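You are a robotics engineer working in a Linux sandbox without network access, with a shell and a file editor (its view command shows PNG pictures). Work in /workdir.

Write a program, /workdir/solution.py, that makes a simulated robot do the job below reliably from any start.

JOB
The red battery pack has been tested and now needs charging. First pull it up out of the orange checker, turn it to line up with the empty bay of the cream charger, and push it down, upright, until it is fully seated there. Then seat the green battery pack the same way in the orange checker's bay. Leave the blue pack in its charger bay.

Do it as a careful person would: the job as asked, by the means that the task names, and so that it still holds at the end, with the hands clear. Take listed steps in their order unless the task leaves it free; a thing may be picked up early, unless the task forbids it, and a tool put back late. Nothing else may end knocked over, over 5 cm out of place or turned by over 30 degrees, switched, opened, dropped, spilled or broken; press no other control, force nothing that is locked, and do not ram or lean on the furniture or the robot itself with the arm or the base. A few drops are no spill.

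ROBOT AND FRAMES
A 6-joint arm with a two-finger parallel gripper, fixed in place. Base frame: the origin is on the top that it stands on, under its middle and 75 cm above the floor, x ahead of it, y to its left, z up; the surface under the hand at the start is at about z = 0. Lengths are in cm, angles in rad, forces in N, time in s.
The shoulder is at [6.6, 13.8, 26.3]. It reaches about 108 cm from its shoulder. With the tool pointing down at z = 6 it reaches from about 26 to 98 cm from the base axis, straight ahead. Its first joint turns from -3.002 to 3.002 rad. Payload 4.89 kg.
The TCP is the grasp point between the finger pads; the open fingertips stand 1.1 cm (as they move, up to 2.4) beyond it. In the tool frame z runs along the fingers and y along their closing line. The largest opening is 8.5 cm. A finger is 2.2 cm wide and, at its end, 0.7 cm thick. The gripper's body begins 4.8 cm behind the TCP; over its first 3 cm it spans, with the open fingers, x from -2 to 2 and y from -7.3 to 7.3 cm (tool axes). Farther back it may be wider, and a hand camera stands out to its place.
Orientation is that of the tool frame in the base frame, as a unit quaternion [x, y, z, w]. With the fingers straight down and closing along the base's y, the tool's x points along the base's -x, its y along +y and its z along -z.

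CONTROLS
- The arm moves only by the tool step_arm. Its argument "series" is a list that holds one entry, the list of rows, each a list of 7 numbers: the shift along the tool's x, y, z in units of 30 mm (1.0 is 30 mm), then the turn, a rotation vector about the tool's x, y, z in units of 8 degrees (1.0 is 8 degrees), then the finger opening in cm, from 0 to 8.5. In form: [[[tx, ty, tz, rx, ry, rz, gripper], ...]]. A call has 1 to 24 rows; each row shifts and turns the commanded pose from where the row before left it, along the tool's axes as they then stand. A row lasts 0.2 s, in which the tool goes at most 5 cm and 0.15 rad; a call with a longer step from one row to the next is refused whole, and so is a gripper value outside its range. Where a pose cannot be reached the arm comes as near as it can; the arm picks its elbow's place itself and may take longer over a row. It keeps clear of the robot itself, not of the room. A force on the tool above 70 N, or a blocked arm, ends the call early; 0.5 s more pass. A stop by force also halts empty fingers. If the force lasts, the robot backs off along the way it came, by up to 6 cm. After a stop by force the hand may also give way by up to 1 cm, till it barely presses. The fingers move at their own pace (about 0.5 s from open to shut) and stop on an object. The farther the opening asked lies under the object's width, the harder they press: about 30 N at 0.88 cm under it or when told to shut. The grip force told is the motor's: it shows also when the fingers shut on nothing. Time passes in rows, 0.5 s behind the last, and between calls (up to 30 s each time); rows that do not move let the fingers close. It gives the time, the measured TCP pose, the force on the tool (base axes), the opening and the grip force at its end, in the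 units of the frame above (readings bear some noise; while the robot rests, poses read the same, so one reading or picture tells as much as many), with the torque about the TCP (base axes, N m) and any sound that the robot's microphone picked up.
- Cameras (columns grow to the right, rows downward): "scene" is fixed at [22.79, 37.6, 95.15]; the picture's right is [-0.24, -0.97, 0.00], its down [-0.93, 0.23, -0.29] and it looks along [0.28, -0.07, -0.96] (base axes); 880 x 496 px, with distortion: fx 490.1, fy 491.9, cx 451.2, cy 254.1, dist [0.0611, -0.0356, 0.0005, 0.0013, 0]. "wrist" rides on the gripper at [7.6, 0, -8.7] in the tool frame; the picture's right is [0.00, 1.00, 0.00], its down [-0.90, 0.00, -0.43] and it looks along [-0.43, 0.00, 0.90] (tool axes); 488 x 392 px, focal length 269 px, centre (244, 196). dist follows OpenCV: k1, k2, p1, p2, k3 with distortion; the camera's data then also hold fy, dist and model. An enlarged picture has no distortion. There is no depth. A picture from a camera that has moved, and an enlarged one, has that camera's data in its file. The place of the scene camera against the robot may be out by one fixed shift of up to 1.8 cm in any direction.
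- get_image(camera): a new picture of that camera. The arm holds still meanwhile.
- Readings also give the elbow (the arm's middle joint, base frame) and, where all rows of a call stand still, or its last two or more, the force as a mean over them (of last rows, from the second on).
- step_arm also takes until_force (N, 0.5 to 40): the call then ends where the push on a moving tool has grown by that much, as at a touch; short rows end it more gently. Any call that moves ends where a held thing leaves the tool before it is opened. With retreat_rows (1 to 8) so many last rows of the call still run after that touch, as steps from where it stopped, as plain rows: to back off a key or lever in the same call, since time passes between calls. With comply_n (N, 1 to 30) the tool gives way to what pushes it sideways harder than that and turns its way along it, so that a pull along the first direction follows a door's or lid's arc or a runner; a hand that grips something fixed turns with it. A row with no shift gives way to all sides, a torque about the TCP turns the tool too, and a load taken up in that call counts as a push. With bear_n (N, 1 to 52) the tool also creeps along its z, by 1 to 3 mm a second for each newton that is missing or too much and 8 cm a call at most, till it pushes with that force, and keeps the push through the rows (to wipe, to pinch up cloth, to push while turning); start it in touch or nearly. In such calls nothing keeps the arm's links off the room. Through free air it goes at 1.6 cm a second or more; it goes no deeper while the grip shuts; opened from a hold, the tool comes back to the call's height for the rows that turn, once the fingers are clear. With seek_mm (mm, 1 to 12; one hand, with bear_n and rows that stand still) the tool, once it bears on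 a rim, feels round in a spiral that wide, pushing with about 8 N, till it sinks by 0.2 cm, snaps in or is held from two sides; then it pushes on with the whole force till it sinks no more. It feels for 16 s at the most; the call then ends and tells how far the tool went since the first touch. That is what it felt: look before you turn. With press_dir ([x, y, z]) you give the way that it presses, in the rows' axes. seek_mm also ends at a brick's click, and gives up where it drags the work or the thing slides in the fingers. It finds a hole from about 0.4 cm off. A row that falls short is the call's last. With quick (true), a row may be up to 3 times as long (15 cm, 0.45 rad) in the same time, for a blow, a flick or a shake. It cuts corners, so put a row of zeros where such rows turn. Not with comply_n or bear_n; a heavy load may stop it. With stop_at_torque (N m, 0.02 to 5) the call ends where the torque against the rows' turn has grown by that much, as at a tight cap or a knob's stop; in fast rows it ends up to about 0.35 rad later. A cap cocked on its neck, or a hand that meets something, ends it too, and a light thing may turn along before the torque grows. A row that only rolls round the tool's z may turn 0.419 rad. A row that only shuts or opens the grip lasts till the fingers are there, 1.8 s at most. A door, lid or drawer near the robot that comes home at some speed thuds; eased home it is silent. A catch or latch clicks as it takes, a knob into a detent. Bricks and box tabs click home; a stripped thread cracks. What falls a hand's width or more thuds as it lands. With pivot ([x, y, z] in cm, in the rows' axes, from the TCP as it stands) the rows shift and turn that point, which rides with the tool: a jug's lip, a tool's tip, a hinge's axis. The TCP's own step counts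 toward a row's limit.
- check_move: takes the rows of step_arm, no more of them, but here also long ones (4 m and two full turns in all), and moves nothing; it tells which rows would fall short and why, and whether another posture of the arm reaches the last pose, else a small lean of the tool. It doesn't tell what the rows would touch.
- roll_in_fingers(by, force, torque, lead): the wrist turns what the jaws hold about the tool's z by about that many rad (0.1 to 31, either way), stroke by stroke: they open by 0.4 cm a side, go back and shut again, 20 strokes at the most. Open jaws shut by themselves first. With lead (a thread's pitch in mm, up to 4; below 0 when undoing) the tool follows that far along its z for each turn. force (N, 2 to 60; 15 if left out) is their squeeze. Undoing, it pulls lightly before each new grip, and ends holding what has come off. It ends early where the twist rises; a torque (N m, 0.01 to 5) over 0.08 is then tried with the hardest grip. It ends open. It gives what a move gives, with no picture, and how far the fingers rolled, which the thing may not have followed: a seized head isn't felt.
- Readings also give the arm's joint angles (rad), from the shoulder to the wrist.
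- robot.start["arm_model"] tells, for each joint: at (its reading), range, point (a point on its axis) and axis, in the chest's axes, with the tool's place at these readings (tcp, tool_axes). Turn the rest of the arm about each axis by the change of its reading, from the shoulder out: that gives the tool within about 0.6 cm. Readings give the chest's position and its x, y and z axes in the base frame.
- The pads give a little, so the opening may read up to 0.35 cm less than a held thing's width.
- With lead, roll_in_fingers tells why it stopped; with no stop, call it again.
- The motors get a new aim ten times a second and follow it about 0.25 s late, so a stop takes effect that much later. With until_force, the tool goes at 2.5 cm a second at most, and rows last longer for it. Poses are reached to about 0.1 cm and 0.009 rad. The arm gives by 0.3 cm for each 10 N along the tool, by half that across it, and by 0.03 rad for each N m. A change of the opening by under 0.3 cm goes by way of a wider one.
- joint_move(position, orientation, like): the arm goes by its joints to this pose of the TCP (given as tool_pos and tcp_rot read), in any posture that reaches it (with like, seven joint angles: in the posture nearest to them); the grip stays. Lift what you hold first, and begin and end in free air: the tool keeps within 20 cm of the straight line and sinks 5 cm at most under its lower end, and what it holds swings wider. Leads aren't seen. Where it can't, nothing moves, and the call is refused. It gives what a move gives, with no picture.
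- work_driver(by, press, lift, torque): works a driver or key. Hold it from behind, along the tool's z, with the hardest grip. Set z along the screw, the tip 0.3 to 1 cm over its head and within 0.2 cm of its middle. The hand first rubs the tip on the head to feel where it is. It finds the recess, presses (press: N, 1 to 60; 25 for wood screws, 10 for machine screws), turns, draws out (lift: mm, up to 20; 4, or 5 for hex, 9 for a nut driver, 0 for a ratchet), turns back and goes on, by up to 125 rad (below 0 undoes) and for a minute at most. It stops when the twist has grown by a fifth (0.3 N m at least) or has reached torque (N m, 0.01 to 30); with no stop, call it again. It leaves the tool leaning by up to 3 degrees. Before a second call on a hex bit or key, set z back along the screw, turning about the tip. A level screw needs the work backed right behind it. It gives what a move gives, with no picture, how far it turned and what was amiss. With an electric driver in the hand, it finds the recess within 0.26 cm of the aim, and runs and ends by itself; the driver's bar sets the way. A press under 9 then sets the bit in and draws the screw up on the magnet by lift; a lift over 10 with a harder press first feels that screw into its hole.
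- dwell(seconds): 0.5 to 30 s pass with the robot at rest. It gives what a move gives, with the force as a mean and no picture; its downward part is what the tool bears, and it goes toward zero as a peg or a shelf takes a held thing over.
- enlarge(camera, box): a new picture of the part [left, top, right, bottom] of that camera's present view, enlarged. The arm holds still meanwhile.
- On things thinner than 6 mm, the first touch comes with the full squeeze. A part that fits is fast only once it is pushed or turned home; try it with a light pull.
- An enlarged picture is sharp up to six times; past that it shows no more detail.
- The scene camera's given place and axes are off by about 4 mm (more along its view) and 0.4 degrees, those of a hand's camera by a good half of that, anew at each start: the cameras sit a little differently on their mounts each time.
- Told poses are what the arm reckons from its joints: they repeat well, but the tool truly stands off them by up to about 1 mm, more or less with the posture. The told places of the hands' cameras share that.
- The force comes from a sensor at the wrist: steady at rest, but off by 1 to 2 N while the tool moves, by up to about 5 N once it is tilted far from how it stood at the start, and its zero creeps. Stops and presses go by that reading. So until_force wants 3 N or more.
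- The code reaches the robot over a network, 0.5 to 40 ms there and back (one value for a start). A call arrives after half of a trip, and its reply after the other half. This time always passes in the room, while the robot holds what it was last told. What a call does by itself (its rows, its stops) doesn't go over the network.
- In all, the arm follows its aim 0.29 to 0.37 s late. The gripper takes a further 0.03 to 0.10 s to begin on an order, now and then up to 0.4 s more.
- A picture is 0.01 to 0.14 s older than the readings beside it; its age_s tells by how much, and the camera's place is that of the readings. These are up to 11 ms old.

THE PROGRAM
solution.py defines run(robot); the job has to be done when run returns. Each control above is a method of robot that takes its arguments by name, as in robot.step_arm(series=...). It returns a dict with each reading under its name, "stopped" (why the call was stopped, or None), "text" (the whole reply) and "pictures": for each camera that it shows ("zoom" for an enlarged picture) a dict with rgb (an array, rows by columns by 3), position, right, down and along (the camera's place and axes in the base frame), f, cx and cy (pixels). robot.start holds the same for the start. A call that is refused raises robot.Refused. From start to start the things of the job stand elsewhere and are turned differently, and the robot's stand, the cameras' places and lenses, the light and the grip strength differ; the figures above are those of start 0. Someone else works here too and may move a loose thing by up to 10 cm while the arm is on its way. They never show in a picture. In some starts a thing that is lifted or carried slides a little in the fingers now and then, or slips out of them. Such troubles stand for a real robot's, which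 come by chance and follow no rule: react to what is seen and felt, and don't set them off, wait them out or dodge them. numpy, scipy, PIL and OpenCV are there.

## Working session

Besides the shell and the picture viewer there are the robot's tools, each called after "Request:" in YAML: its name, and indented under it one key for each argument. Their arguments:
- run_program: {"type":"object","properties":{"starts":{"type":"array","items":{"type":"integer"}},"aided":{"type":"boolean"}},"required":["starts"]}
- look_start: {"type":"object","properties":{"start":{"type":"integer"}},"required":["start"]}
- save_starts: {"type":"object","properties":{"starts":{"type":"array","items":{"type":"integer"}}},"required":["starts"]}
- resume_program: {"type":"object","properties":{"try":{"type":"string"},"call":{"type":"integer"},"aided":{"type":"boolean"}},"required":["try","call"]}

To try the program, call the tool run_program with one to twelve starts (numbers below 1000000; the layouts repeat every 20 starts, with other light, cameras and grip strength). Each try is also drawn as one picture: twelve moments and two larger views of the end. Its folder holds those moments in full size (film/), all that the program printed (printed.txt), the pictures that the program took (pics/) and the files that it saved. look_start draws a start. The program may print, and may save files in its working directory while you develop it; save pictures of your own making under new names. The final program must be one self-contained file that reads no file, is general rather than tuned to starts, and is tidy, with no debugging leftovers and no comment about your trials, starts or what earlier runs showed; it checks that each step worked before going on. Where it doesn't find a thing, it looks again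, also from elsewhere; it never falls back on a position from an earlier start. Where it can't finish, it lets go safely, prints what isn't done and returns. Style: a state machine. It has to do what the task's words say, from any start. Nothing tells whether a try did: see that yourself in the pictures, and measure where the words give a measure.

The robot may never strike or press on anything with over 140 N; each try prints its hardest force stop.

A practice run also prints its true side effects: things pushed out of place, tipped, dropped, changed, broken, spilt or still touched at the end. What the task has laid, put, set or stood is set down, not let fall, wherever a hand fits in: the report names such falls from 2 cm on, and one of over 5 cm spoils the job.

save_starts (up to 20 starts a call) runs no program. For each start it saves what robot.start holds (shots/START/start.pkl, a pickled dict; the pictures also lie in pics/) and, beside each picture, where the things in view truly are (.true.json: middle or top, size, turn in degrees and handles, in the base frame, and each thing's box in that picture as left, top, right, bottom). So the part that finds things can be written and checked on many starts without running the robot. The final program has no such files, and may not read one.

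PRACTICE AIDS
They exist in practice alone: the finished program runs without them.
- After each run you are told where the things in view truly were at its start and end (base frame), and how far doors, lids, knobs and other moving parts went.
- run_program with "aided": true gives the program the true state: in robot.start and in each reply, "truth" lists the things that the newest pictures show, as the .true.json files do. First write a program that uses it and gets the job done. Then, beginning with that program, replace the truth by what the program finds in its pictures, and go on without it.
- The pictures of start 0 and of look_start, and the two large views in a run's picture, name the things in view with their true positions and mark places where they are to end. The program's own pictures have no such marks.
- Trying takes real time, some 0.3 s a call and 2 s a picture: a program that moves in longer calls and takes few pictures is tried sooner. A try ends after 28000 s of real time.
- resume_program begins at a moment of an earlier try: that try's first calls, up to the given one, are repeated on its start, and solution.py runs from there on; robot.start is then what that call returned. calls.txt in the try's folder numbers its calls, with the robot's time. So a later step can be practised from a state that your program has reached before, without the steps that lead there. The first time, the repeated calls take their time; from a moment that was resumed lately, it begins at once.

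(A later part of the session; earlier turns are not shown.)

```bash
cd /workdir && cat dev/parts/2_vision.py
```

```text
# ------------------------------------------------------------------------------------------------
# Seeing
# ------------------------------------------------------------------------------------------------

# How far a pose may be off along and about x, y and z; zero holds it fixed in that way.
ON_BENCH = np.array([3.0, 3.0, 0.0, 0.0, 0.0, 1.0])
ANY_WAY = np.array([3.0, 3.0, 3.0, 1.0, 1.0, 1.0])
MOUNT_PLAY = np.array([0.3, 0.3, 0.4, 0.006, 0.006, 0.006])
EDGE_NOISE = 0.1
LEAST_PACK_AREA = 1.0


@dataclass
class Calibration:
    """What has been learnt about a camera: where it sits against its told pose, and its cast."""

    mount: np.ndarray = field(default_factory=pose)
    gains: np.ndarray = field(default_factory=lambda: np.ones(3))


def ramp(value, zero, one):
    return np.clip((value - zero) / (one - zero), 0, 1)


class View:
    """A picture as from a pinhole camera, with the boxes of the hand that stand in its way."""

    def __init__(self, picture, calibration, hand=()):
        self.f, self.centre = picture["f"], np.array([picture["cx"], picture["cy"]]) - 0.5
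        self.raw = np.ascontiguousarray(picture["rgb"])
        if picture.get("dist") is not None:
            ideal = np.array([[self.f, 0, self.centre[0]], [0, self.f, self.centre[1]], [0, 0, 1]])
            lens = ideal.copy()
            lens[1, 1] = picture.get("fy", self.f)
            self.raw = cv2.undistort(self.raw, lens, np.array(picture["dist"], float), None, ideal)
        self.rgb = (self.raw * calibration.gains).astype(np.float32)
        self.size = np.array(self.rgb.shape[1::-1])
        axes = np.column_stack([picture["right"], picture["down"], picture["along"]])
        self.told = pose(picture["position"], turn(rotvec_of(axes)))
        self.calibration, self.hand = calibration, list(hand)

    @property
    def camera(self):
        return self.told @ self.calibration.mount

    @property
    def eye(self):
        return self.camera[:3, 3]

    def project(self, points):
        local = apply(inverse(self.camera), points)
        return self.centre + self.f * local[..., :2] / np.maximum(local[..., 2:], 0.1)

    def rays(self, pixels):
        flat = (np.asarray(pixels) - self.centre) / self.f
        local = np.concatenate([flat, np.ones_like(flat[..., :1])], axis=-1)
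        return local / np.linalg.norm(local, axis=-1, keepdims=True) @ self.camera[:3, :3].T

    def at_level(self, pixel, height):
        ray = self.rays(pixel)
        return self.eye + ray * (height - self.eye[2]) / min(ray[2], -0.05)

    def free_depth(self, rays, boxes):
        depths = [box.depth(self.eye, rays) for box in self.hand + list(boxes)]
        return np.min(depths, axis=0) if depths else np.full(rays.shape[:-1], np.inf)

    def shows(self, points, boxes=()):
        pixels, offsets = self.project(points), points - self.eye
        ranges = np.linalg.norm(offsets, axis=-1)
        in_picture = ((pixels > 3) & (pixels < self.size - 4)).all(-1)
        return in_picture & (self.free_depth(offsets / ranges[..., None], boxes) > ranges - 0.4)

    def colours_at(self, pixels):
        pixels = pixels.astype(np.float32)
        return cv2.remap(self.rgb, pixels[..., 0], pixels[..., 1], cv2.INTER_LINEAR,
                         borderMode=cv2.BORDER_REPLICATE)

    def from_above(self, centre, radius, height, cell):
        """The picture laid onto a level plane: its colours and the points that they belong to."""
        steps = np.arange(-radius, radius, cell)
        x, y = np.meshgrid(centre[0] + steps, centre[1] + steps)
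        points = np.stack([x, y, np.full_like(x, height)], axis=-1)
        return self.colours_at(self.project(points)), points

    def likeness(self, colour):
        """Maps of how like that pack's sleeve each pixel is (0 to 1), how warm and how light."""
        r, g, b = np.moveaxis(np.log(cv2.GaussianBlur(self.rgb, (0, 0), 1.0) + 12), -1, 0)
        light = (r + g + b) / 3
        sleeve = {
            "red": lambda: (ramp((r - g) - 1.5 * np.maximum(g - b, 0), 0.16, 0.3)
                            * ramp((g - b) - 0.2 * (r - g), 0.14, 0.04)),
            "green": lambda: (ramp(2 * g - r - b - 0.05 * ramp(light, 3.7, 4.3), 0.02, 0.12)
                              * ramp(r - g, 0.14, 0.04) * ramp(light - 2 * (g - r), 4.7, 4.5)),
            "blue": lambda: ramp(b - r, 0.25, 0.4),
        }[colour]()
        return sleeve, r - b, light


def find_edges(view, edges, frame, reach):
    """Seek each edge sample up to reach (cm) across its direction.

    Gives the pixels found, the directions searched along and how marked each find is (0 to 1).
    """
    points = apply(frame, edges[:, 0])
    pixels = view.project(points)
    along, inward = (view.project(points + 0.01 * edges[:, k] @ frame[:3, :3].T) - pixels
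                     for k in (1, 2))
    along /= np.linalg.norm(along, axis=1, keepdims=True) + 1e-12
    across = along[:, ::-1] * [-1, 1]
    across *= np.where((across * inward).sum(1, keepdims=True) < 0, -1, 1)

    span = max(reach * view.f / np.linalg.norm(frame[:3, 3] - view.eye), 2.0)
    offsets = np.arange(-span - 2, span + 2.01, 0.5)
    lines = pixels[:, None] + offsets[None, :, None] * across[:, None]
    profiles = np.mean([view.colours_at(lines + s * along[:, None]) for s in range(-2, 3)], axis=0)
    slopes = 2 * gaussian_filter1d(profiles, 2.0, axis=1, order=1, mode="nearest")
    contrast = edges[:, 3]
    strength = np.where(contrast.any(1, keepdims=True), np.einsum("nkc,nc->nk", slopes, contrast),
                        np.linalg.norm(slopes, axis=2) / 2)
    before, here, after = strength[:, :-2], strength[:, 1:-1], strength[:, 2:]
    peaks = np.where((here > before) & (here >= after), np.maximum(here, 0), 0)
    best = np.arange(len(edges)), (peaks * np.exp(-(offsets[1:-1] / span) ** 2)).argmax(1)
    bend = np.minimum(before[best] - 2 * here[best] + after[best], -1e-6)
    offset = offsets[1:-1][best[1]] + np.clip((before[best] - after[best]) / bend / 4, -0.5, 0.5)
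    return pixels + offset[:, None] * across, across, ramp(peaks[best], 0.7, 2.0)


def fit_edges(views, edges_from, guess, play, boxes_at, pivot=None, calibration=None,
              reaches=(0.7, 0.4, 0.2, 0.12, 0.12)):
    """Move a model till its edges lie on those in the views; with a calibration, its mount too.

    The model moves within its play along the axes of the pivot and about them. Gives its pose and
    the share of its visible edges that the pictures confirm.
    """
    pivot = pose(guess[:3, 3]) if pivot is None else pivot
    play, values = np.r_[play, MOUNT_PLAY if calibration else np.zeros(6)], np.zeros(12)
    if calibration:
        values[6:] = np.r_[calibration.mount[:3, 3], rotvec_of(calibration.mount[:3, :3])]
    free = np.flatnonzero(play)

    def placed(trial):
        if calibration:
            calibration.mount = pose(trial[6:9], turn(trial[9:]))
        return pivot @ pose(trial[:3], turn(trial[3:6])) @ inverse(pivot) @ guess

    def misses(trial):
        frame = placed(trial)
        return np.concatenate([((view.project(apply(frame, points)) - pixels) * across).sum(1)
                               for view, points, pixels, across, _ in finds]) * pixel_size

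    for reach in reaches:
        frame, finds = placed(values), []
        for view in views:
            edges = edges_from(apply(inverse(frame), view.eye))
            edges = edges[view.shows(apply(frame, edges[:, 0]), boxes_at(frame))]
            if len(edges) >= 15:
                finds.append((view, edges[:, 0], *find_edges(view, edges, frame, reach)))
        if not finds:
            return frame, 0.0
        marked = np.concatenate([find[-1] for find in finds])
        pixel_size = np.concatenate([np.full(len(points), distance(frame, view.camera) / view.f)
                                     for view, points, *_ in finds])
        for _ in range(4):
            miss = misses(values)
            slopes = np.array([misses(values + 1e-4 * np.eye(12)[k]) - miss for k in free]) / 1e-4
            weighted = slopes * marked / (1 + (4 * miss / reach) ** 2) / EDGE_NOISE ** 2
            prior = 1 / play[free] ** 2
            values[free] -= np.linalg.solve(weighted @ slopes.T + np.diag(prior),
                                            weighted @ miss + prior * values[free])
    return placed(values), np.mean((marked > 0.3) & (np.abs(misses(values)) < 0.04 + 0.8 * pixel_size))


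def fit_device(views, device, guess, others=(), calibration=None):
    """A device's pose and its support, from a guess that may be a good centimetre off."""
    def boxes_at(frame):
        return device.boxes(frame) + list(others)

    best = (guess, 0.0)
    for offset in (0 * X, X, -X, Y, -Y):
        if best[1] < 0.95:
            fit = fit_edges(views, device.edges, guess @ pose(0.8 * offset), ON_BENCH, boxes_at)
            best = max(best, fit, key=lambda result: result[1])
    if calibration:
        return fit_edges(views, device.edges, best[0], ON_BENCH, boxes_at, calibration=calibration)
    return best


def match_device(view, device, centre, radius, cell=0.4):
    """Where, near a point, the picture is most like the device's top."""
    image, points = view.from_above(centre, radius + 10, DECK_HEIGHT, cell)
    image[~view.shows(points)] = BENCH_RGB
    image = cv2.GaussianBlur(image, (0, 0), 0.7)
    half = int((np.hypot(*device.half) + 0.5) / cell)
    x, y = np.meshgrid(*[np.arange(-half, half + 1) * cell] * 2)
    best = (None, -1.0)
    for yaw in np.arange(0, 360, 6) * DEG:
        c, s = np.cos(yaw), np.sin(yaw)
        template = cv2.GaussianBlur(device.top_view(c * x + s * y, c * y - s * x), (0, 0), 0.7)
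        _, likeness, _, (column, row) = cv2.minMaxLoc(
            cv2.matchTemplate(image, template, cv2.TM_CCOEFF_NORMED))
        if likeness > best[1]:
            best = (pose(points[row + half, column + half] * [1, 1, 0], turn(yaw * Z)), likeness)
    return best[0]


class PackPatch:
    """A grid of rays through a part of a view, to judge which poses of a pack explain its colours."""

    SLABS = np.array([X, Y, Z, unit(X + Y), unit(X - Y)], np.float32)
    HALF = np.array([*PACK_HALF, 1.9, 1.9], np.float32)

    def __init__(self, view, colour, centre, radius, boxes, count=34):
        size = radius * view.f / np.linalg.norm(centre - view.eye)
        grid = np.stack(np.meshgrid(*[np.linspace(-size, size, count)] * 2), axis=-1).reshape(-1, 2)
        grid = grid[np.linalg.norm(grid, axis=1) <= size] @ turn(0.4 * Z)[:2, :2]
        pixels = np.rint(view.project(centre) + grid).astype(int)
        pixels = pixels[((pixels >= 0) & (pixels < view.size)).all(1)]
        sleeve, warmth, light = (m[pixels[:, 1], pixels[:, 0]] for m in view.likeness(colour))
        sleeve_light = np.percentile(np.append(light[sleeve > 0.5], 4.4), 30).clip(max=4.4)
        label = ramp(light - sleeve_light, 0.35, 0.65) * ramp(np.abs(warmth), 0.26, 0.15)
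        cap = ramp(light, 5.1, 4.8) * ramp(np.abs(warmth + 0.02), 0.17, 0.07)
        shade = ramp(light, 3.9, 3.5)
        self.eye, self.rays = view.eye, view.rays(pixels).astype(np.float32)
        self.free_depth = view.free_depth(self.rays, boxes) + 0.3
        # Grey or white counts for nothing where the hand or another known thing would explain it.
        most = np.isinf(view.free_depth(self.rays, [box for box in boxes if box.drab])) * 1.0
        self.gains = (2 * sleeve - 1 + (0.3 * cap + 0.4 * shade) * (1 - sleeve) * most,
                      np.minimum(label - 0.25 - 0.9 * sleeve, most),
                      np.minimum(0.7 * cap * (1 - sleeve) - 0.35 - 0.65 * sleeve, most))
        self.cell_area = (2 * radius / (count - 1)) ** 2
        self.solids = [box for box in boxes if box.gap(centre) < radius]

    def score(self, positions, rotations):
        """For each pose, the area (cm2) that agrees with a pack there, less that which doesn't."""
        eyes = np.einsum("ni,nij->nj", self.eye - positions, rotations).astype(np.float32)[:, None]
        rays = self.rays @ rotations.astype(np.float32)
        depth = slab_entry(eyes @ self.SLABS.T, rays @ self.SLABS.T, self.HALF)
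        hit = depth < self.free_depth
        x, y, z = np.moveaxis(eyes + np.where(hit, depth, 0)[..., None] * rays, -1, 0)
        on_sole = z < 0.01 - PACK_HALF[2]
        on_cap = ((z < SLEEVE_SPAN[0]) & ~on_sole) | (z > SLEEVE_SPAN[1])
        on_label = (y < 0) & (np.abs(x) < LABEL_RECT[1]) & (z > LABEL_RECT[2]) & (z < LABEL_RECT[3])
        gains = np.where(on_cap, self.gains[2], np.where(on_label, self.gains[1], self.gains[0]))
        # A side that is seen at a grazing angle mirrors its surroundings, and may lack its colour.
        facing = np.abs(np.where(np.abs(x) - 0.9 > np.abs(y), rays[..., 0], rays[..., 1]))
        gains = np.where(on_cap, gains, np.maximum(gains, -0.3 - 0.7 * ramp(facing, 0.3, 0.6)))
        return (gains * hit).sum(1) * self.cell_area


def score_poses(patches, frames):
    """The patches' mean score for each pose, lowered where the pack would be sunk in something."""
    frames = np.asarray(frames)
    scores = np.concatenate([
        np.mean([patch.score(part[:, :3, 3], part[:, :3, :3]) for patch in patches], axis=0)
        for part in np.array_split(frames, len(frames) // 100 + 1)])
    core = PACK_POINTS * (1 - 0.5 / PACK_HALF)
    points = core @ frames[:, :3, :3].transpose(0, 2, 1) + frames[:, None, :3, 3]
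    sunk = np.any([points[..., 2] < 0] + [box.holds(points) for box in patches[0].solids], axis=0)
    return scores - 0.7 * sunk.sum(1)


def best_poses(patches, guesses, play, keep=6):
    """Improve the best of some guessed pack poses by a shrinking random search; best first."""
    random, seeds, results = np.random.default_rng(0), [], []
    for guess in np.array(guesses)[np.argsort(-score_poses(patches, guesses))[:20 * keep]]:
        if len(seeds) < keep and all(twist(guess, s) > 0.5 or distance(guess, s) > 1.5 for s in seeds):
            seeds.append(guess)
    for frame in seeds:
        for scale in np.geomspace(0.17, 0.025, 2 * np.count_nonzero(play)):
            changes = random.normal(size=(40, 6)) * play * scale
            changes[0] = 0
            trials = np.repeat(frame[None], len(changes), axis=0)
            trials[:, :3, 3] += changes[:, :3]
            trials[:, :3, :3] = turn(changes[:, 3:]) @ frame[:3, :3]
            scores = score_poses(patches, trials)
            frame = trials[scores.argmax()]
        results.append((frame, scores.max()))
    return sorted(results, key=lambda result: -result[1])


def colour_spots(view, colour):
    """The middles of the patches of a pack's colour that are of a size to be one, largest first."""
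    mask = (view.likeness(colour)[0] > 0.5).astype(np.uint8)
    mask = cv2.morphologyEx(mask, cv2.MORPH_OPEN, np.ones((2, 2), np.uint8))
    mask = cv2.morphologyEx(mask, cv2.MORPH_CLOSE, np.ones((5, 5), np.uint8))
    _, _, stats, middles = cv2.connectedComponentsWithStats(mask)
    spots = []
    for pixels, middle in zip(stats[1:, cv2.CC_STAT_AREA], middles[1:]):
        area = pixels * (np.linalg.norm(view.at_level(middle, 2.5) - view.eye) / view.f) ** 2
        if pixels >= 12 and 0.8 < area < 50:
            spots.append((area, middle))
    return [middle for _, middle in sorted(spots, key=lambda spot: -spot[0])]


# The ways in which a pack can rest on a level surface: upright, on each of its sides, on its head.
RESTS = ([np.eye(3)] + [turn(Y * np.pi / 2) @ turn(k * Z * np.pi / 2) for k in range(4)]
         + [turn(Y * np.pi)])
YAWS = [turn(yaw * DEG * Z) for yaw in range(0, 360, 20)]
SLEEVE_MIDDLES = np.array([[0, 0, 0], [2, 0, 0.6], [-2, 0, 0.6], [0, 1.1, 0.6], [0, -1.1, 0.6]])


def spot_packs(view, colour, boxes, wanted):
    """Rough poses and scores of what looks like that pack at rest in one view, best first."""
    found = []
    for spot in [s for s in colour_spots(view, colour) if wanted(view.at_level(s, 2.5))][:5]:
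        patch = PackPatch(view, colour, view.at_level(spot, 2.5), 6.0, boxes)
        guesses = []
        for level, rest, yaw, seen in product((0, DECK_HEIGHT, RIM_HEIGHT), RESTS[:5], YAWS, SLEEVE_MIDDLES):
            offset = yaw @ rest @ seen
            height = level + np.abs(rest[2]) @ PACK_HALF + offset[2]
            guesses.append(pose(view.at_level(spot, height) - offset, yaw @ rest))
        found.append(best_poses([patch], guesses, ON_BENCH)[0])
    return sorted(found, key=lambda result: -result[1])


def best_fit(fits, patches):
    """Of some pack poses with their edges' support, the one that both colours and edges speak for."""
    scores = score_poses(patches, [frame for frame, _ in fits])
    merits = scores / max(scores.max(), 8 * LEAST_PACK_AREA) + [1.5 * support for _, support in fits]
    return fits[merits.argmax()]


def fit_pack(views, colour, guesses, play, boxes, keep=6):
    """The pack's pose from guesses near it, by colours and then by edges, and the edges' support."""
    centre = np.mean([guess[:3, 3] for guess in guesses], axis=0)
    patches = [PackPatch(view, colour, centre, 6.0, boxes) for view in views]
    rough = best_poses(patches, guesses, play, keep)
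    if rough[0][1] <= 0:
        return rough[0][0], 0.0
    patches = [PackPatch(view, colour, centre, 6.0, boxes, count=110) for view in views]
    scale = max(rough[0][1], 5 * LEAST_PACK_AREA)
    starts = [frame for frame, score in rough if score > rough[0][1] - 0.3 * scale] + guesses[-1:]
    fits = [fit_edges(views, lambda eye: pack_edges(eye, colour), frame, play, lambda _: boxes,
                      reaches=(0.35, 0.25, 0.15, 0.12)) for frame in starts]
    return best_fit(fits, patches)


def fit_held_pack(view, colour, expected, pads, side_play, boxes):
    """The pose of a pack in the fingers, where it may have slid down and turned about the closing line."""
    def edges_from(eye):
        # The edges that run along the pads can't be told from the pads' own.
        edges = pack_edges(eye, colour)
        return edges[np.abs(edges[:, 1] @ expected[:3, :3].T @ closing) > 0.6]

    closing = pads[:3, 1]
    side = unit(np.cross(closing, Z))
    pivot = pose(pads[:3, 3], np.column_stack([side, closing, np.cross(side, closing)]))
    moves = np.array(list(product((-side_play, 0, side_play) if side_play > 0.2 else (0,),
                                  np.arange(-5.0, 1.1, 0.2), np.arange(-28, 29, 4) * DEG)))
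    guesses = [pivot @ pose([x, 0, z], turn(pitch * Y)) @ inverse(pivot) @ expected
               for x, z, pitch in moves]
    patches = [PackPatch(view, colour, expected[:3, 3], 5.0, boxes, count=50)]
    scores = score_poses(patches, guesses) - np.abs(moves) @ [0.3, 0.02, 1.0]
    if scores.max() <= 0:
        return expected, 0.0
    only_slid = np.where(moves[:, [0, 2]].any(1), -np.inf, scores)
    fits = [fit_edges([view], edges_from, start, [side_play, 0, 1.0, 0, 0.1, 0], lambda _: boxes,
                      pivot, reaches=(0.3, 0.2, 0.12))
            for start in (expected, guesses[only_slid.argmax()], guesses[scores.argmax()])]
    return best_fit(fits, patches)


def fit_loose_pack(views, colour, rough, boxes):
    """The pose of a pack that may lie or lean in any way, from its rough pose in each view."""
    middle = crossing(views, [frame[:3, 3] for frame in rough])
    slopes = [turn(Y * slope * DEG) for slope in (-30, 0, 30)]
    guesses = [pose(middle, yaw @ slope @ rest) for yaw, slope, rest in product(YAWS, slopes, RESTS)]
    return fit_pack(views, colour, guesses + rough, ANY_WAY, boxes, keep=12)


def crossing(views, points):
    """The point nearest to the lines of sight from each view through its own guess of that point."""
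    rays = [unit(point - view.eye) for view, point in zip(views, points)]
    weights = [1.01 * np.eye(3) - np.outer(ray, ray) for ray in rays]
    return np.linalg.solve(sum(weights), sum(w @ point for w, point in zip(weights, points)))


def settled(pack):
    """The pose made exactly level and set on the bench or a deck, if it is nearly so."""
    up = max(np.vstack([pack[:3, :3].T, -pack[:3, :3].T]), key=lambda axis: axis[2])
    level = pose(pack[:3, 3], turn(swing(up, Z)) @ pack[:3, :3])
    for height in (0, DECK_HEIGHT):
        if angle_between(up, Z) < 5 * DEG and abs(lowest_point(level) - height) < 0.4:
            return shifted(level, (height - lowest_point(level)) * Z)
    return pack


def is_bare(view, point, boxes, radius=4.0):
    """Whether the bench round a point is plain wood; None if the view doesn't show all of it."""
    image, points = view.from_above(point, radius, 0.0, 0.25)
    disc = np.linalg.norm(points[..., :2] - point[:2], axis=-1) < radius
    if not view.shows(points[::4, ::4][disc[::4, ::4]], boxes).all():
        return None
    logs = np.log(cv2.GaussianBlur(image, (0, 0), 1.0) + 12)[disc]
    light, warmth = logs.mean(1), logs[:, 0] - logs[:, 2]
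    return bool(np.abs(light - np.median(light)).max() < 0.4 and 0.02 < np.median(warmth) < 0.4)
```

```bash
cd /workdir && cat dev/parts/3_arm.py dev/parts/4_plan.py
```

```text
# ------------------------------------------------------------------------------------------------
# The arm
# ------------------------------------------------------------------------------------------------

ROW_SHIFT, ROW_TURN, ROW_TIME, ROWS_PER_CALL = 3.0, 8 * DEG, 0.2, 24
FULL_OPENING = 8.5
TRAVEL_SPEED, CARRY_SPEED, FEEL_SPEED, CREEP_SPEED = 18.0, 8.0, 2.5, 1.25
TURN_PER_ROW = 0.13


class Stuck(Exception):
    """The job can't go on."""


class Kinematics:
    """The arm's posture for a tool pose, in closed form, from the arm's own description."""

    def __init__(self, start):
        model = start["arm_model"]
        chest = np.array(start["chest position"])
        points, axes = np.array(model["point"]) + chest, np.array(model["axis"])
        in_plane = np.eye(3) - np.outer(axes[1], axes[1])
        wrist = points[5] + (points[6] - points[5]) @ axes[5] * axes[5]
        self.shoulder = points[0]
        self.tool_length = np.linalg.norm(model["tcp"] + chest - wrist)
        self.wrist_length = np.linalg.norm(wrist - points[5])
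        self.side_offset = (wrist - self.shoulder) @ axes[1]
        self.span = sum(np.linalg.norm(in_plane @ (points[b] - points[a])) for a, b in ((1, 3), (3, 4)))
        self.swing_limit, self.roll_limit = model["range"][0][1], model["range"][6][1]

    def posture(self, tool, slack=1.0):
        """The last joint's angle and the middles of the wrist's housings; None if out of reach."""
        forward = tool[:3, 2]
        wrist = tool[:3, 3] - self.tool_length * forward
        dx, dy, _ = wrist - self.shoulder
        if np.hypot(dx, dy) < 1.5 * self.side_offset:
            return None
        azimuth = np.arctan2(dy, dx) - np.arcsin(self.side_offset / np.hypot(dx, dy))
        normal = np.array([-np.sin(azimuth), np.cos(azimuth), 0])
        link = unit(np.cross(normal, forward))
        knuckle = wrist + self.wrist_length * link
        forearm_end = knuckle - self.side_offset * normal
        roll = np.arctan2(-link @ tool[:3, 1], link @ tool[:3, 0])
        if (np.linalg.norm(forearm_end - self.shoulder) > self.span - 1.2 * slack
                or abs(roll) > self.roll_limit - 0.15 * slack
                or abs(wrap(azimuth)) > self.swing_limit - 0.05 * slack
                or abs(normal @ forward) > 0.96 - 0.03 * slack):
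            return None
        return roll, np.array([wrist, knuckle, forearm_end])

    def azimuth(self, point):
        return np.arctan2(point[1] - self.shoulder[1], point[0] - self.shoulder[0])

    def pointing_down(self, position, heading):
        """A tool pose that points down there, leaning outward only as far as the reach demands."""
        across = turn(self.azimuth(position) * Z) @ -Y
        for lean in range(0, 50, 5):
            tool = pose(position, turn(across * lean * DEG) @ turn(heading * Z) @ TOOL_DOWN)
            if self.posture(tool):
                return tool
        return None


class Arm:
    """Moves the tool through poses, works the fingers and takes pictures."""

    def __init__(self, robot):
        self.robot, self.reading = robot, robot.start
        self.opening = FULL_OPENING
        self.calibrations = {"scene": Calibration(), "wrist": Calibration()}
        self.start_views = {name: View(robot.start["pictures"][name], calibration)
                            for name, calibration in self.calibrations.items()}
        self.camera_in_tool = inverse(self.tool) @ self.start_views["wrist"].told

    @property
    def tool(self):
        return pose(self.reading["tool_pos"], Rotation.from_quat(self.reading["tcp_rot"]).as_matrix())

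    @property
    def width(self):
        return self.reading["gripper_width"]

    @property
    def force(self):
        return np.array(self.reading["ft_force"])

    def step(self, moves, **options):
        rows = [[*map(float, move), float(self.opening)] for move in moves]
        self.reading = self.robot.step_arm(series=[rows], **options)
        return not self.reading["stopped"]

    def set_opening(self, opening):
        self.opening = min(opening, FULL_OPENING)
        self.step(np.zeros((3, 6)))

    def follow(self, path, speed, until_force=None):
        """Go through the poses in turn. True if the tool got to the last one without a stop."""
        options = {"until_force": until_force} if until_force else {}
        stride, ahead = speed * ROW_TIME, list(path)
        while ahead:
            moves, here = [], self.tool
            while ahead and len(moves) < ROWS_PER_CALL - 1:
                there, budget = here, 1.0
                while ahead and budget > 0:
                    need = max(distance(there, ahead[0]) / stride, twist(there, ahead[0]) / TURN_PER_ROW)
                    there = ahead.pop(0) if need <= budget else between(there, ahead[0], budget / need)
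                    budget -= need
                move = inverse(here) @ there
                moves.append([*move[:3, 3] / ROW_SHIFT, *rotvec_of(move[:3, :3]) / ROW_TURN])
                here = there
            if not self.step(moves + [np.zeros(6)], **options):
                return False
            if distance(self.tool, here) > 1.0 or twist(self.tool, here) > 0.1:
                return False
        return True

    def view_from(self, tool):
        """What the wrist camera would have in its sight at that tool pose (its pixels aside)."""
        view = copy(self.start_views["wrist"])
        view.told = tool @ self.camera_in_tool
        view.hand = [Box(tool, *block) for block in hand_blocks(min(self.width, FULL_OPENING))]
        return view

    def look(self, camera="wrist"):
        picture = self.robot.get_image(camera=camera)["pictures"][camera]
        return View(picture, self.calibrations[camera], self.view_from(self.tool).hand)

    def look_closely(self, points, margin=18):
        """An enlarged wrist picture of the part of the view that holds these points."""
        view = self.view_from(self.tool)
        pixels = view.project(points)
        low = np.clip(pixels.min(0) - margin, 0, view.size - 60)
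        high = np.clip(pixels.max(0) + margin, low + 60, view.size)
        reply = self.robot.enlarge(camera="wrist", box=[int(value) for value in (*low, *high)])
        return View(reply["pictures"]["zoom"], view.calibration, view.hand)


# ------------------------------------------------------------------------------------------------
# Planning
# ------------------------------------------------------------------------------------------------

CARRY_HEIGHT = RIM_HEIGHT + 1.0  # of a carried pack's lowest point
HOVER_HEIGHT = 13.0  # of the TCP, so that the fingertips pass over any standing pack
PAD_DEPTH = 1.2  # from the fingertips to the point of the pads that is put on the pack
HAND_ROOM, WRIST_ROOM = 19.0, 14.5  # how far these may stand out over the work area
# How much of the shift and of the turn is done halfway: both together, turn first, shift first.
TIMINGS = ((0.5, 0.5), (0, 1), (1, 0))


@dataclass
class Grasp:
    """A way to hold a pack: the tool's pose in the pack's frame, and the fingers' openings."""

    tool: np.ndarray
    width: float
    opening: float
    cost: float

    @property
    def slant(self):
        """The angle between the fingers and the way from the pack's head to its foot."""
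        return angle_between(self.tool[:3, 2], -Z)


@dataclass
class Plan:
    grasp: Grasp
    goal: np.ndarray
    into_bay: bool


def at_carry_height(pack):
    return shifted(pack, max(CARRY_HEIGHT - lowest_point(pack), 0) * Z)


def hangs_low(pack):
    return lowest_point(pack) < CARRY_HEIGHT - 0.4


def hovering(tool):
    return at_height(tool, max(HOVER_HEIGHT, tool[2, 3] + 4))


def heading_and_lean(tool):
    """A tool orientation as a turn about the vertical and a lean that rides with that turn."""
    lean = swing(-Z, tool[:3, 2])
    heading = yaw_of(turn(-lean) @ tool[:3, :3] @ TOOL_DOWN)
    return heading, turn(-heading * Z) @ lean


def grasps_of(pack):
    """The ways to take a pack at that pose from above, the plainest first."""
    grasps, floor = [], lowest_point(pack)
    rises = (0, 1.0) if pack[2, 3] - floor > 1.7 and tilt_of(pack) > 0.5 else (0,)
    for axis, sign in product((1, 0, 2), (1, -1)):
        closing, width = sign * pack[:3, axis], 2 * PACK_HALF[axis]
        if abs(closing[2]) > 0.72:
            continue
        down, tip = unit(closing[2] * closing - Z), tip_reach(width)
        stations = (0.0,) if axis == 2 else (0.4, 1.2, 2.2, -1.0, -2.2)
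        for lean, (rank, station), rise in product(range(-45, 46, 5), enumerate(stations), rises):
            forward = turn(closing * lean * DEG) @ down
            tool = pose(apply(pack, station * Z) - (tip - PAD_DEPTH) * forward,
                        np.column_stack([np.cross(closing, forward), closing, forward]))
            tips = apply(tool, list(product((-1.1, 1.1), (-width / 2, width / 2), [tip])))
            tool = shifted(tool, (max(floor + 0.3 - tips[:, 2].min(), 0) + rise) * Z)
            cost = abs(lean) / 15 + rank + rise + 3 * abs(closing[2]) + (0.5, 0, 5)[axis]
            for spare, extra in ((2.6, 0), (1.1, 2)):
                grasps.append(Grasp(inverse(pack) @ tool, width, min(width + spare, FULL_OPENING),
                                    cost + extra))
    return sorted(grasps, key=lambda grasp: grasp.cost)


class Bench:
    """What is known of the things on the bench, and the planning of moves among them."""

    def __init__(self, kinematics):
        self.kinematics = kinematics
        self.checker, self.charger = new_checker(), new_charger()
        self.packs = {}
        self.overviews = []
        self.failed_grasps = []

    @property
    def devices(self):
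        return [device for device in (self.checker, self.charger) if device.frame is not None]

    def pack_boxes(self, without=None):
        return [pack_box(frame) for colour, frame in self.packs.items() if colour != without]

    def boxes(self, without=None, hollow=True):
        return [box for d in self.devices for box in d.boxes(hollow=hollow)] + self.pack_boxes(without)

    def move_device(self, device, frame):
        """Take in a device's new pose; the packs in its bays go with it."""
        for colour, pack in self.packs.items():
            if any(distance(pack, device.seat(bay)) < 1 for bay in range(len(device.bays))):
                self.packs[colour] = frame @ inverse(device.frame) @ pack
        device.frame = frame

    def beyond_area(self, points):
        """For each point, the level offset by which it lies outside the work area.

        That is the triangle between the robot and the two devices. Tall things that the cameras
        haven't measured may stand round it, so the hand and the wrist stay near it.
        """
        points = np.atleast_2d(points)[:, :2]
        corners = np.array([self.kinematics.shoulder[:2], self.checker.seat(0)[:2, 3],
                            self.charger.seat(self.charger.free_bay)[:2, 3]])
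        sides = list(zip(corners, np.roll(corners, -1, axis=0)))
        offsets = np.array([points - nearest_on_segment(points, a, b) for a, b in sides])
        hands = np.array([np.sign((points - a) @ ((b - a)[::-1] * [-1, 1])) for a, b in sides])
        nearest = offsets[np.linalg.norm(offsets, axis=2).argmin(0), np.arange(len(points))]
        return nearest * (np.abs(hands.sum(0)) < 3)[:, None]

    def overhang(self, points):
        return np.linalg.norm(self.beyond_area(points), axis=1).max()

    def hand_fits(self, tool, grasp, solids):
        """Whether the hand can come straight down to that pose, and shut or open there."""
        posture = self.kinematics.posture(tool)
        if not posture or not self.kinematics.posture(hovering(tool)) or posture[1][:, 2].min() < 13:
            return False
        hand = apply(tool, np.vstack([hand_points(grasp.opening), hand_points(grasp.width)]))
        own = self.overhang(tool[:3, 3])
        if (hand[:, 2].min() < 0.1 or self.overhang(hand[::3]) > max(HAND_ROOM, own + 9)
                or self.overhang(posture[1]) > max(WRIST_ROOM, own + 2)):
            return False
        low = hand[hand[:, 2] < 10]
        swept = np.vstack([low, low + 1.5 * Z, tool[None, :3, 3]])
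        return all(box.gap(swept) > 0.15 and box.gap(posture[1]) > 8 for box in solids)

    def free_spots(self, near, without, count=6):
        """Places of bare bench inside the work area, nearest first and well apart from each other."""
        steps = np.arange(-40, 41, 2.0)
        points = np.array([[near[0] + x, near[1] + y, 0] for x, y in product(steps, steps)])
        ranges = np.linalg.norm((points - self.kinematics.shoulder)[:, :2], axis=1)
        inside = np.linalg.norm(self.beyond_area(points), axis=1) < 4
        points = points[inside & (ranges > 38) & (ranges < self.kinematics.span + 6)]
        spots, solids = [], self.boxes(without, hollow=False)
        for point in sorted(points, key=lambda point: np.linalg.norm((point - near)[:2])):
            if (len(spots) < count and all(np.linalg.norm(point - spot) > 5 for spot in spots)
                    and all(box.gap(point) > 5 for box in solids)):
                verdicts = (is_bare(view, point, solids) for view in reversed(self.overviews))
                if next((verdict for verdict in verdicts if verdict is not None), False):
                    spots.append(point)
        return spots

    def resting_place(self, colour, pack, grasp, rests, spots):
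        """The nearest pose on the bench, in one of these rests, that this grasp can leave it in."""
        options, solids = [], self.boxes(colour, hollow=False)
        for spot, rest, yaw in product(spots, rests, YAWS):
            goal = pose(spot + np.abs(rest[2]) @ PACK_HALF * Z, yaw @ rest)
            tool = goal @ grasp.tool
            # A lying pack's head points at the robot, since it is taken up from that side next.
            handy = goal[2, 2] > 0.9 or (tool[2, 2] < -0.55 and abs(tool[2, 1]) < 0.1
                                         and goal[:3, 2] @ unit(self.kinematics.shoulder - spot) > 0.6)
            if handy:
                options.append((distance(pack, goal) + 5 * twist(pack, goal), goal))
        for _, goal in sorted(options, key=lambda option: option[0]):
            if self.hand_fits(goal @ grasp.tool, grasp, solids):
                return goal
        return None

    def has_failed(self, tool, opening):
        """Whether a grasp has already failed with the fingertips at about the same places."""
        tips = pose(tip_reach(opening) * Z)
        return any(distance(tool @ tips, old @ tips) < 0.9 and abs(tool[:3, 1] @ old[:3, 1]) > 0.95
                   and abs(opening - old_opening) < 0.3 for old, old_opening in self.failed_grasps)

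    def plan(self, colour, seat):
        """How to get the pack into the seat; failing that, upright; failing that, to a better place."""
        pack, solids = self.packs[colour], self.boxes(colour, hollow=False)

        def usable(grasp):
            tool = pack @ grasp.tool
            return not self.has_failed(tool, grasp.opening) and self.hand_fits(tool, grasp, solids)

        def wrist_travel(grasp):
            start, end = (self.kinematics.posture(frame @ grasp.tool)[0] for frame in (pack, seat))
            return abs(end - start) + 0.5 * abs(end)

        grasps = grasps_of(pack)
        direct = [g for g in grasps if g.width == 2 * PACK_HALF[1] and g.slant < 32 * DEG
                  and g.tool[2, 3] > 1.2 and usable(g) and self.hand_fits(seat @ g.tool, g, solids)]
        if direct:
            return Plan(min(direct, key=lambda g: g.cost + 0.5 * wrist_travel(g)), seat, True)

        spots = self.free_spots(pack[:3, 3], colour)
        raising = [g for g in grasps if g.slant < 72 * DEG and g.tool[2, 3] > 0]
        for candidates, rests in ((raising, RESTS[:1]), (grasps, RESTS[1:5])):
            for grasp in islice(filter(usable, candidates), 40):
                goal = self.resting_place(colour, pack, grasp, rests, spots)
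                if goal is not None:
                    return Plan(grasp, goal, False)
        return None

    def path_is_clear(self, path, load, solids):
        """Whether the arm can follow the path, with the points of the load off the things."""
        postures = [self.kinematics.posture(tool, slack=0.3) for tool in path[1:]]
        if not all(postures) or np.abs(np.diff([p[0] for p in postures])).max(initial=0) > 1:
            return False
        housings = np.array([p[1] for p in postures])
        if housings[..., 2].min() < 12:
            return False
        points = [apply(tool, load) for tool in path]
        swept = np.vstack(points)
        swept = np.vstack([swept[swept[:, 2] < 11], points[0]])
        return all(box.gap(swept) >= min(0.8, box.gap(points[0]) - 0.1, box.gap(points[-1]) - 0.1)
                   for box in solids)

    def route(self, start, goal, opening, carried=None, in_hand=None):
        """A clear path of tool poses. A carried pack is kept from over controls and other packs."""
        load, solids = hand_points(opening), self.boxes(carried, hollow=False)
        a, b = start[:3, 3], goal[:3, 3]
        avoided = []
        if carried:
            load = np.vstack([load, apply(in_hand, PACK_POINTS)])
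            avoided = [apply(device.frame, [*device.control, 0])[:2] for device in self.devices]
            avoided += [frame[:2, 3] for colour, frame in self.packs.items() if colour != carried]

        def detour(via):
            cost = np.linalg.norm(via - a) + np.linalg.norm(b - via)
            for spot, end in product(avoided, (a, b)):
                wanted = min(6.5, np.linalg.norm(a[:2] - spot), np.linalg.norm(b[:2] - spot))
                cost += 4 * max(wanted - np.linalg.norm(nearest_on_segment(spot, end[:2], via[:2]) - spot), 0)
            return cost

        aside = unit(np.cross(b - a, Z))
        vias = sorted((a + share * (b - a) + offset * aside
                       for offset, share in product((0, -3, 3, -6, 6, -9, 9), (0.5, 0.15, 0.85))), key=detour)
        (heading, lean), (end_heading, end_lean) = heading_and_lean(start), heading_and_lean(goal)
        short = wrap(end_heading - heading)
        spins = (short, short - np.copysign(2 * np.pi, short))
        for rise, via, spin, timing in product((0, 3, 6), vias[:4], spins, TIMINGS):
            count = int(max(detour(via) / 2, abs(spin) / 0.1, np.linalg.norm(end_lean - lean) / 0.1)) + 2
            bend = np.clip(np.linalg.norm(via - a) / (np.linalg.norm(via - a) + np.linalg.norm(b - via) + 1e-9), 0.01, 0.99)
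            path = [start]
            for share in np.linspace(0, 1, min(count, 60) if timing == TIMINGS[0] else min(2 * count, 90)):
                moved, turned = (np.interp(share, (0, 0.5, 1), (0, middle, 1)) for middle in timing)
                position = [np.interp(moved, (0, bend, 1), values) for values in zip(a, via, b)]
                rotation = turn((heading + turned * spin) * Z) @ turn(lean + turned * (end_lean - lean))
                path.append(pose(position + rise * Z, rotation @ TOOL_DOWN))
            if self.path_is_clear(path + [goal], load, solids):
                return path[1:] + [goal]
        return None

    def level_under(self, pack, colour):
        """The height of the highest thing that a pack would come down on if it slid."""
        outline = [apply(pack, rectangle_edges((-1.55, 1.55, -0.65, 0.65), z, ANY_CHANGE, 0)[:, 0])
                   for z in (-3.15, 0, 3.15)]
        above = np.vstack(outline) * [1, 1, 0] + HOVER_HEIGHT * Z
        drop = min(box.depth(above, -Z).min() for box in self.boxes(colour))
        return max(HOVER_HEIGHT - drop, 0)

    def way_in(self, colour, pack, goal, in_hand):
        """The pose beside a bay from which a pack comes over it without passing a control."""
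        others = [frame for name, frame in self.packs.items() if name != colour]

        def cost(stop):
            return (distance(stop, pack) + 50 * any(distance(stop, other) < 7.5 for other in others)
                    + 100 * (self.kinematics.posture(stop @ inverse(in_hand)) is None))

        return min((goal @ pose(offset) for offset in (6.5 * X, -6.5 * X, 5.0 * Y)), key=cost)

    def next_leg(self, colour, tool, in_hand, goal, plan):
        """The tool's path with a held pack, up to where the hold has to be checked again.

        The devices slide at less than the wrist can feel, and a pack that has slid down unseen
        would shove them. So a leg ends as soon as the pack has come over something higher.
        """
        pack, to_tool, stop = tool @ in_hand, inverse(in_hand), goal
        if plan.into_bay and (distance(pack, goal) > 5 or twist(pack, goal) > 0.3):
            stop = self.way_in(colour, pack, goal, in_hand)
        route = self.route(tool, stop @ to_tool, plan.grasp.width, colour, in_hand)
        if route is None:
            return None
        corners, path = [tool, *route, goal @ to_tool], []
        for a, b in zip(corners, corners[1:]):
            count = int((distance(a, b) + 3 * twist(a, b)) / 0.3) + 1
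            path += [between(a, b, (k + 1) / count) for k in range(count)]
        lowest = self.level_under(pack, colour)
        for index, waypoint in enumerate(path):
            level = self.level_under(waypoint @ in_hand, colour)
            if level > lowest + 0.5:
                return path[:index + 4]
            lowest = min(lowest, level)
        return path
```

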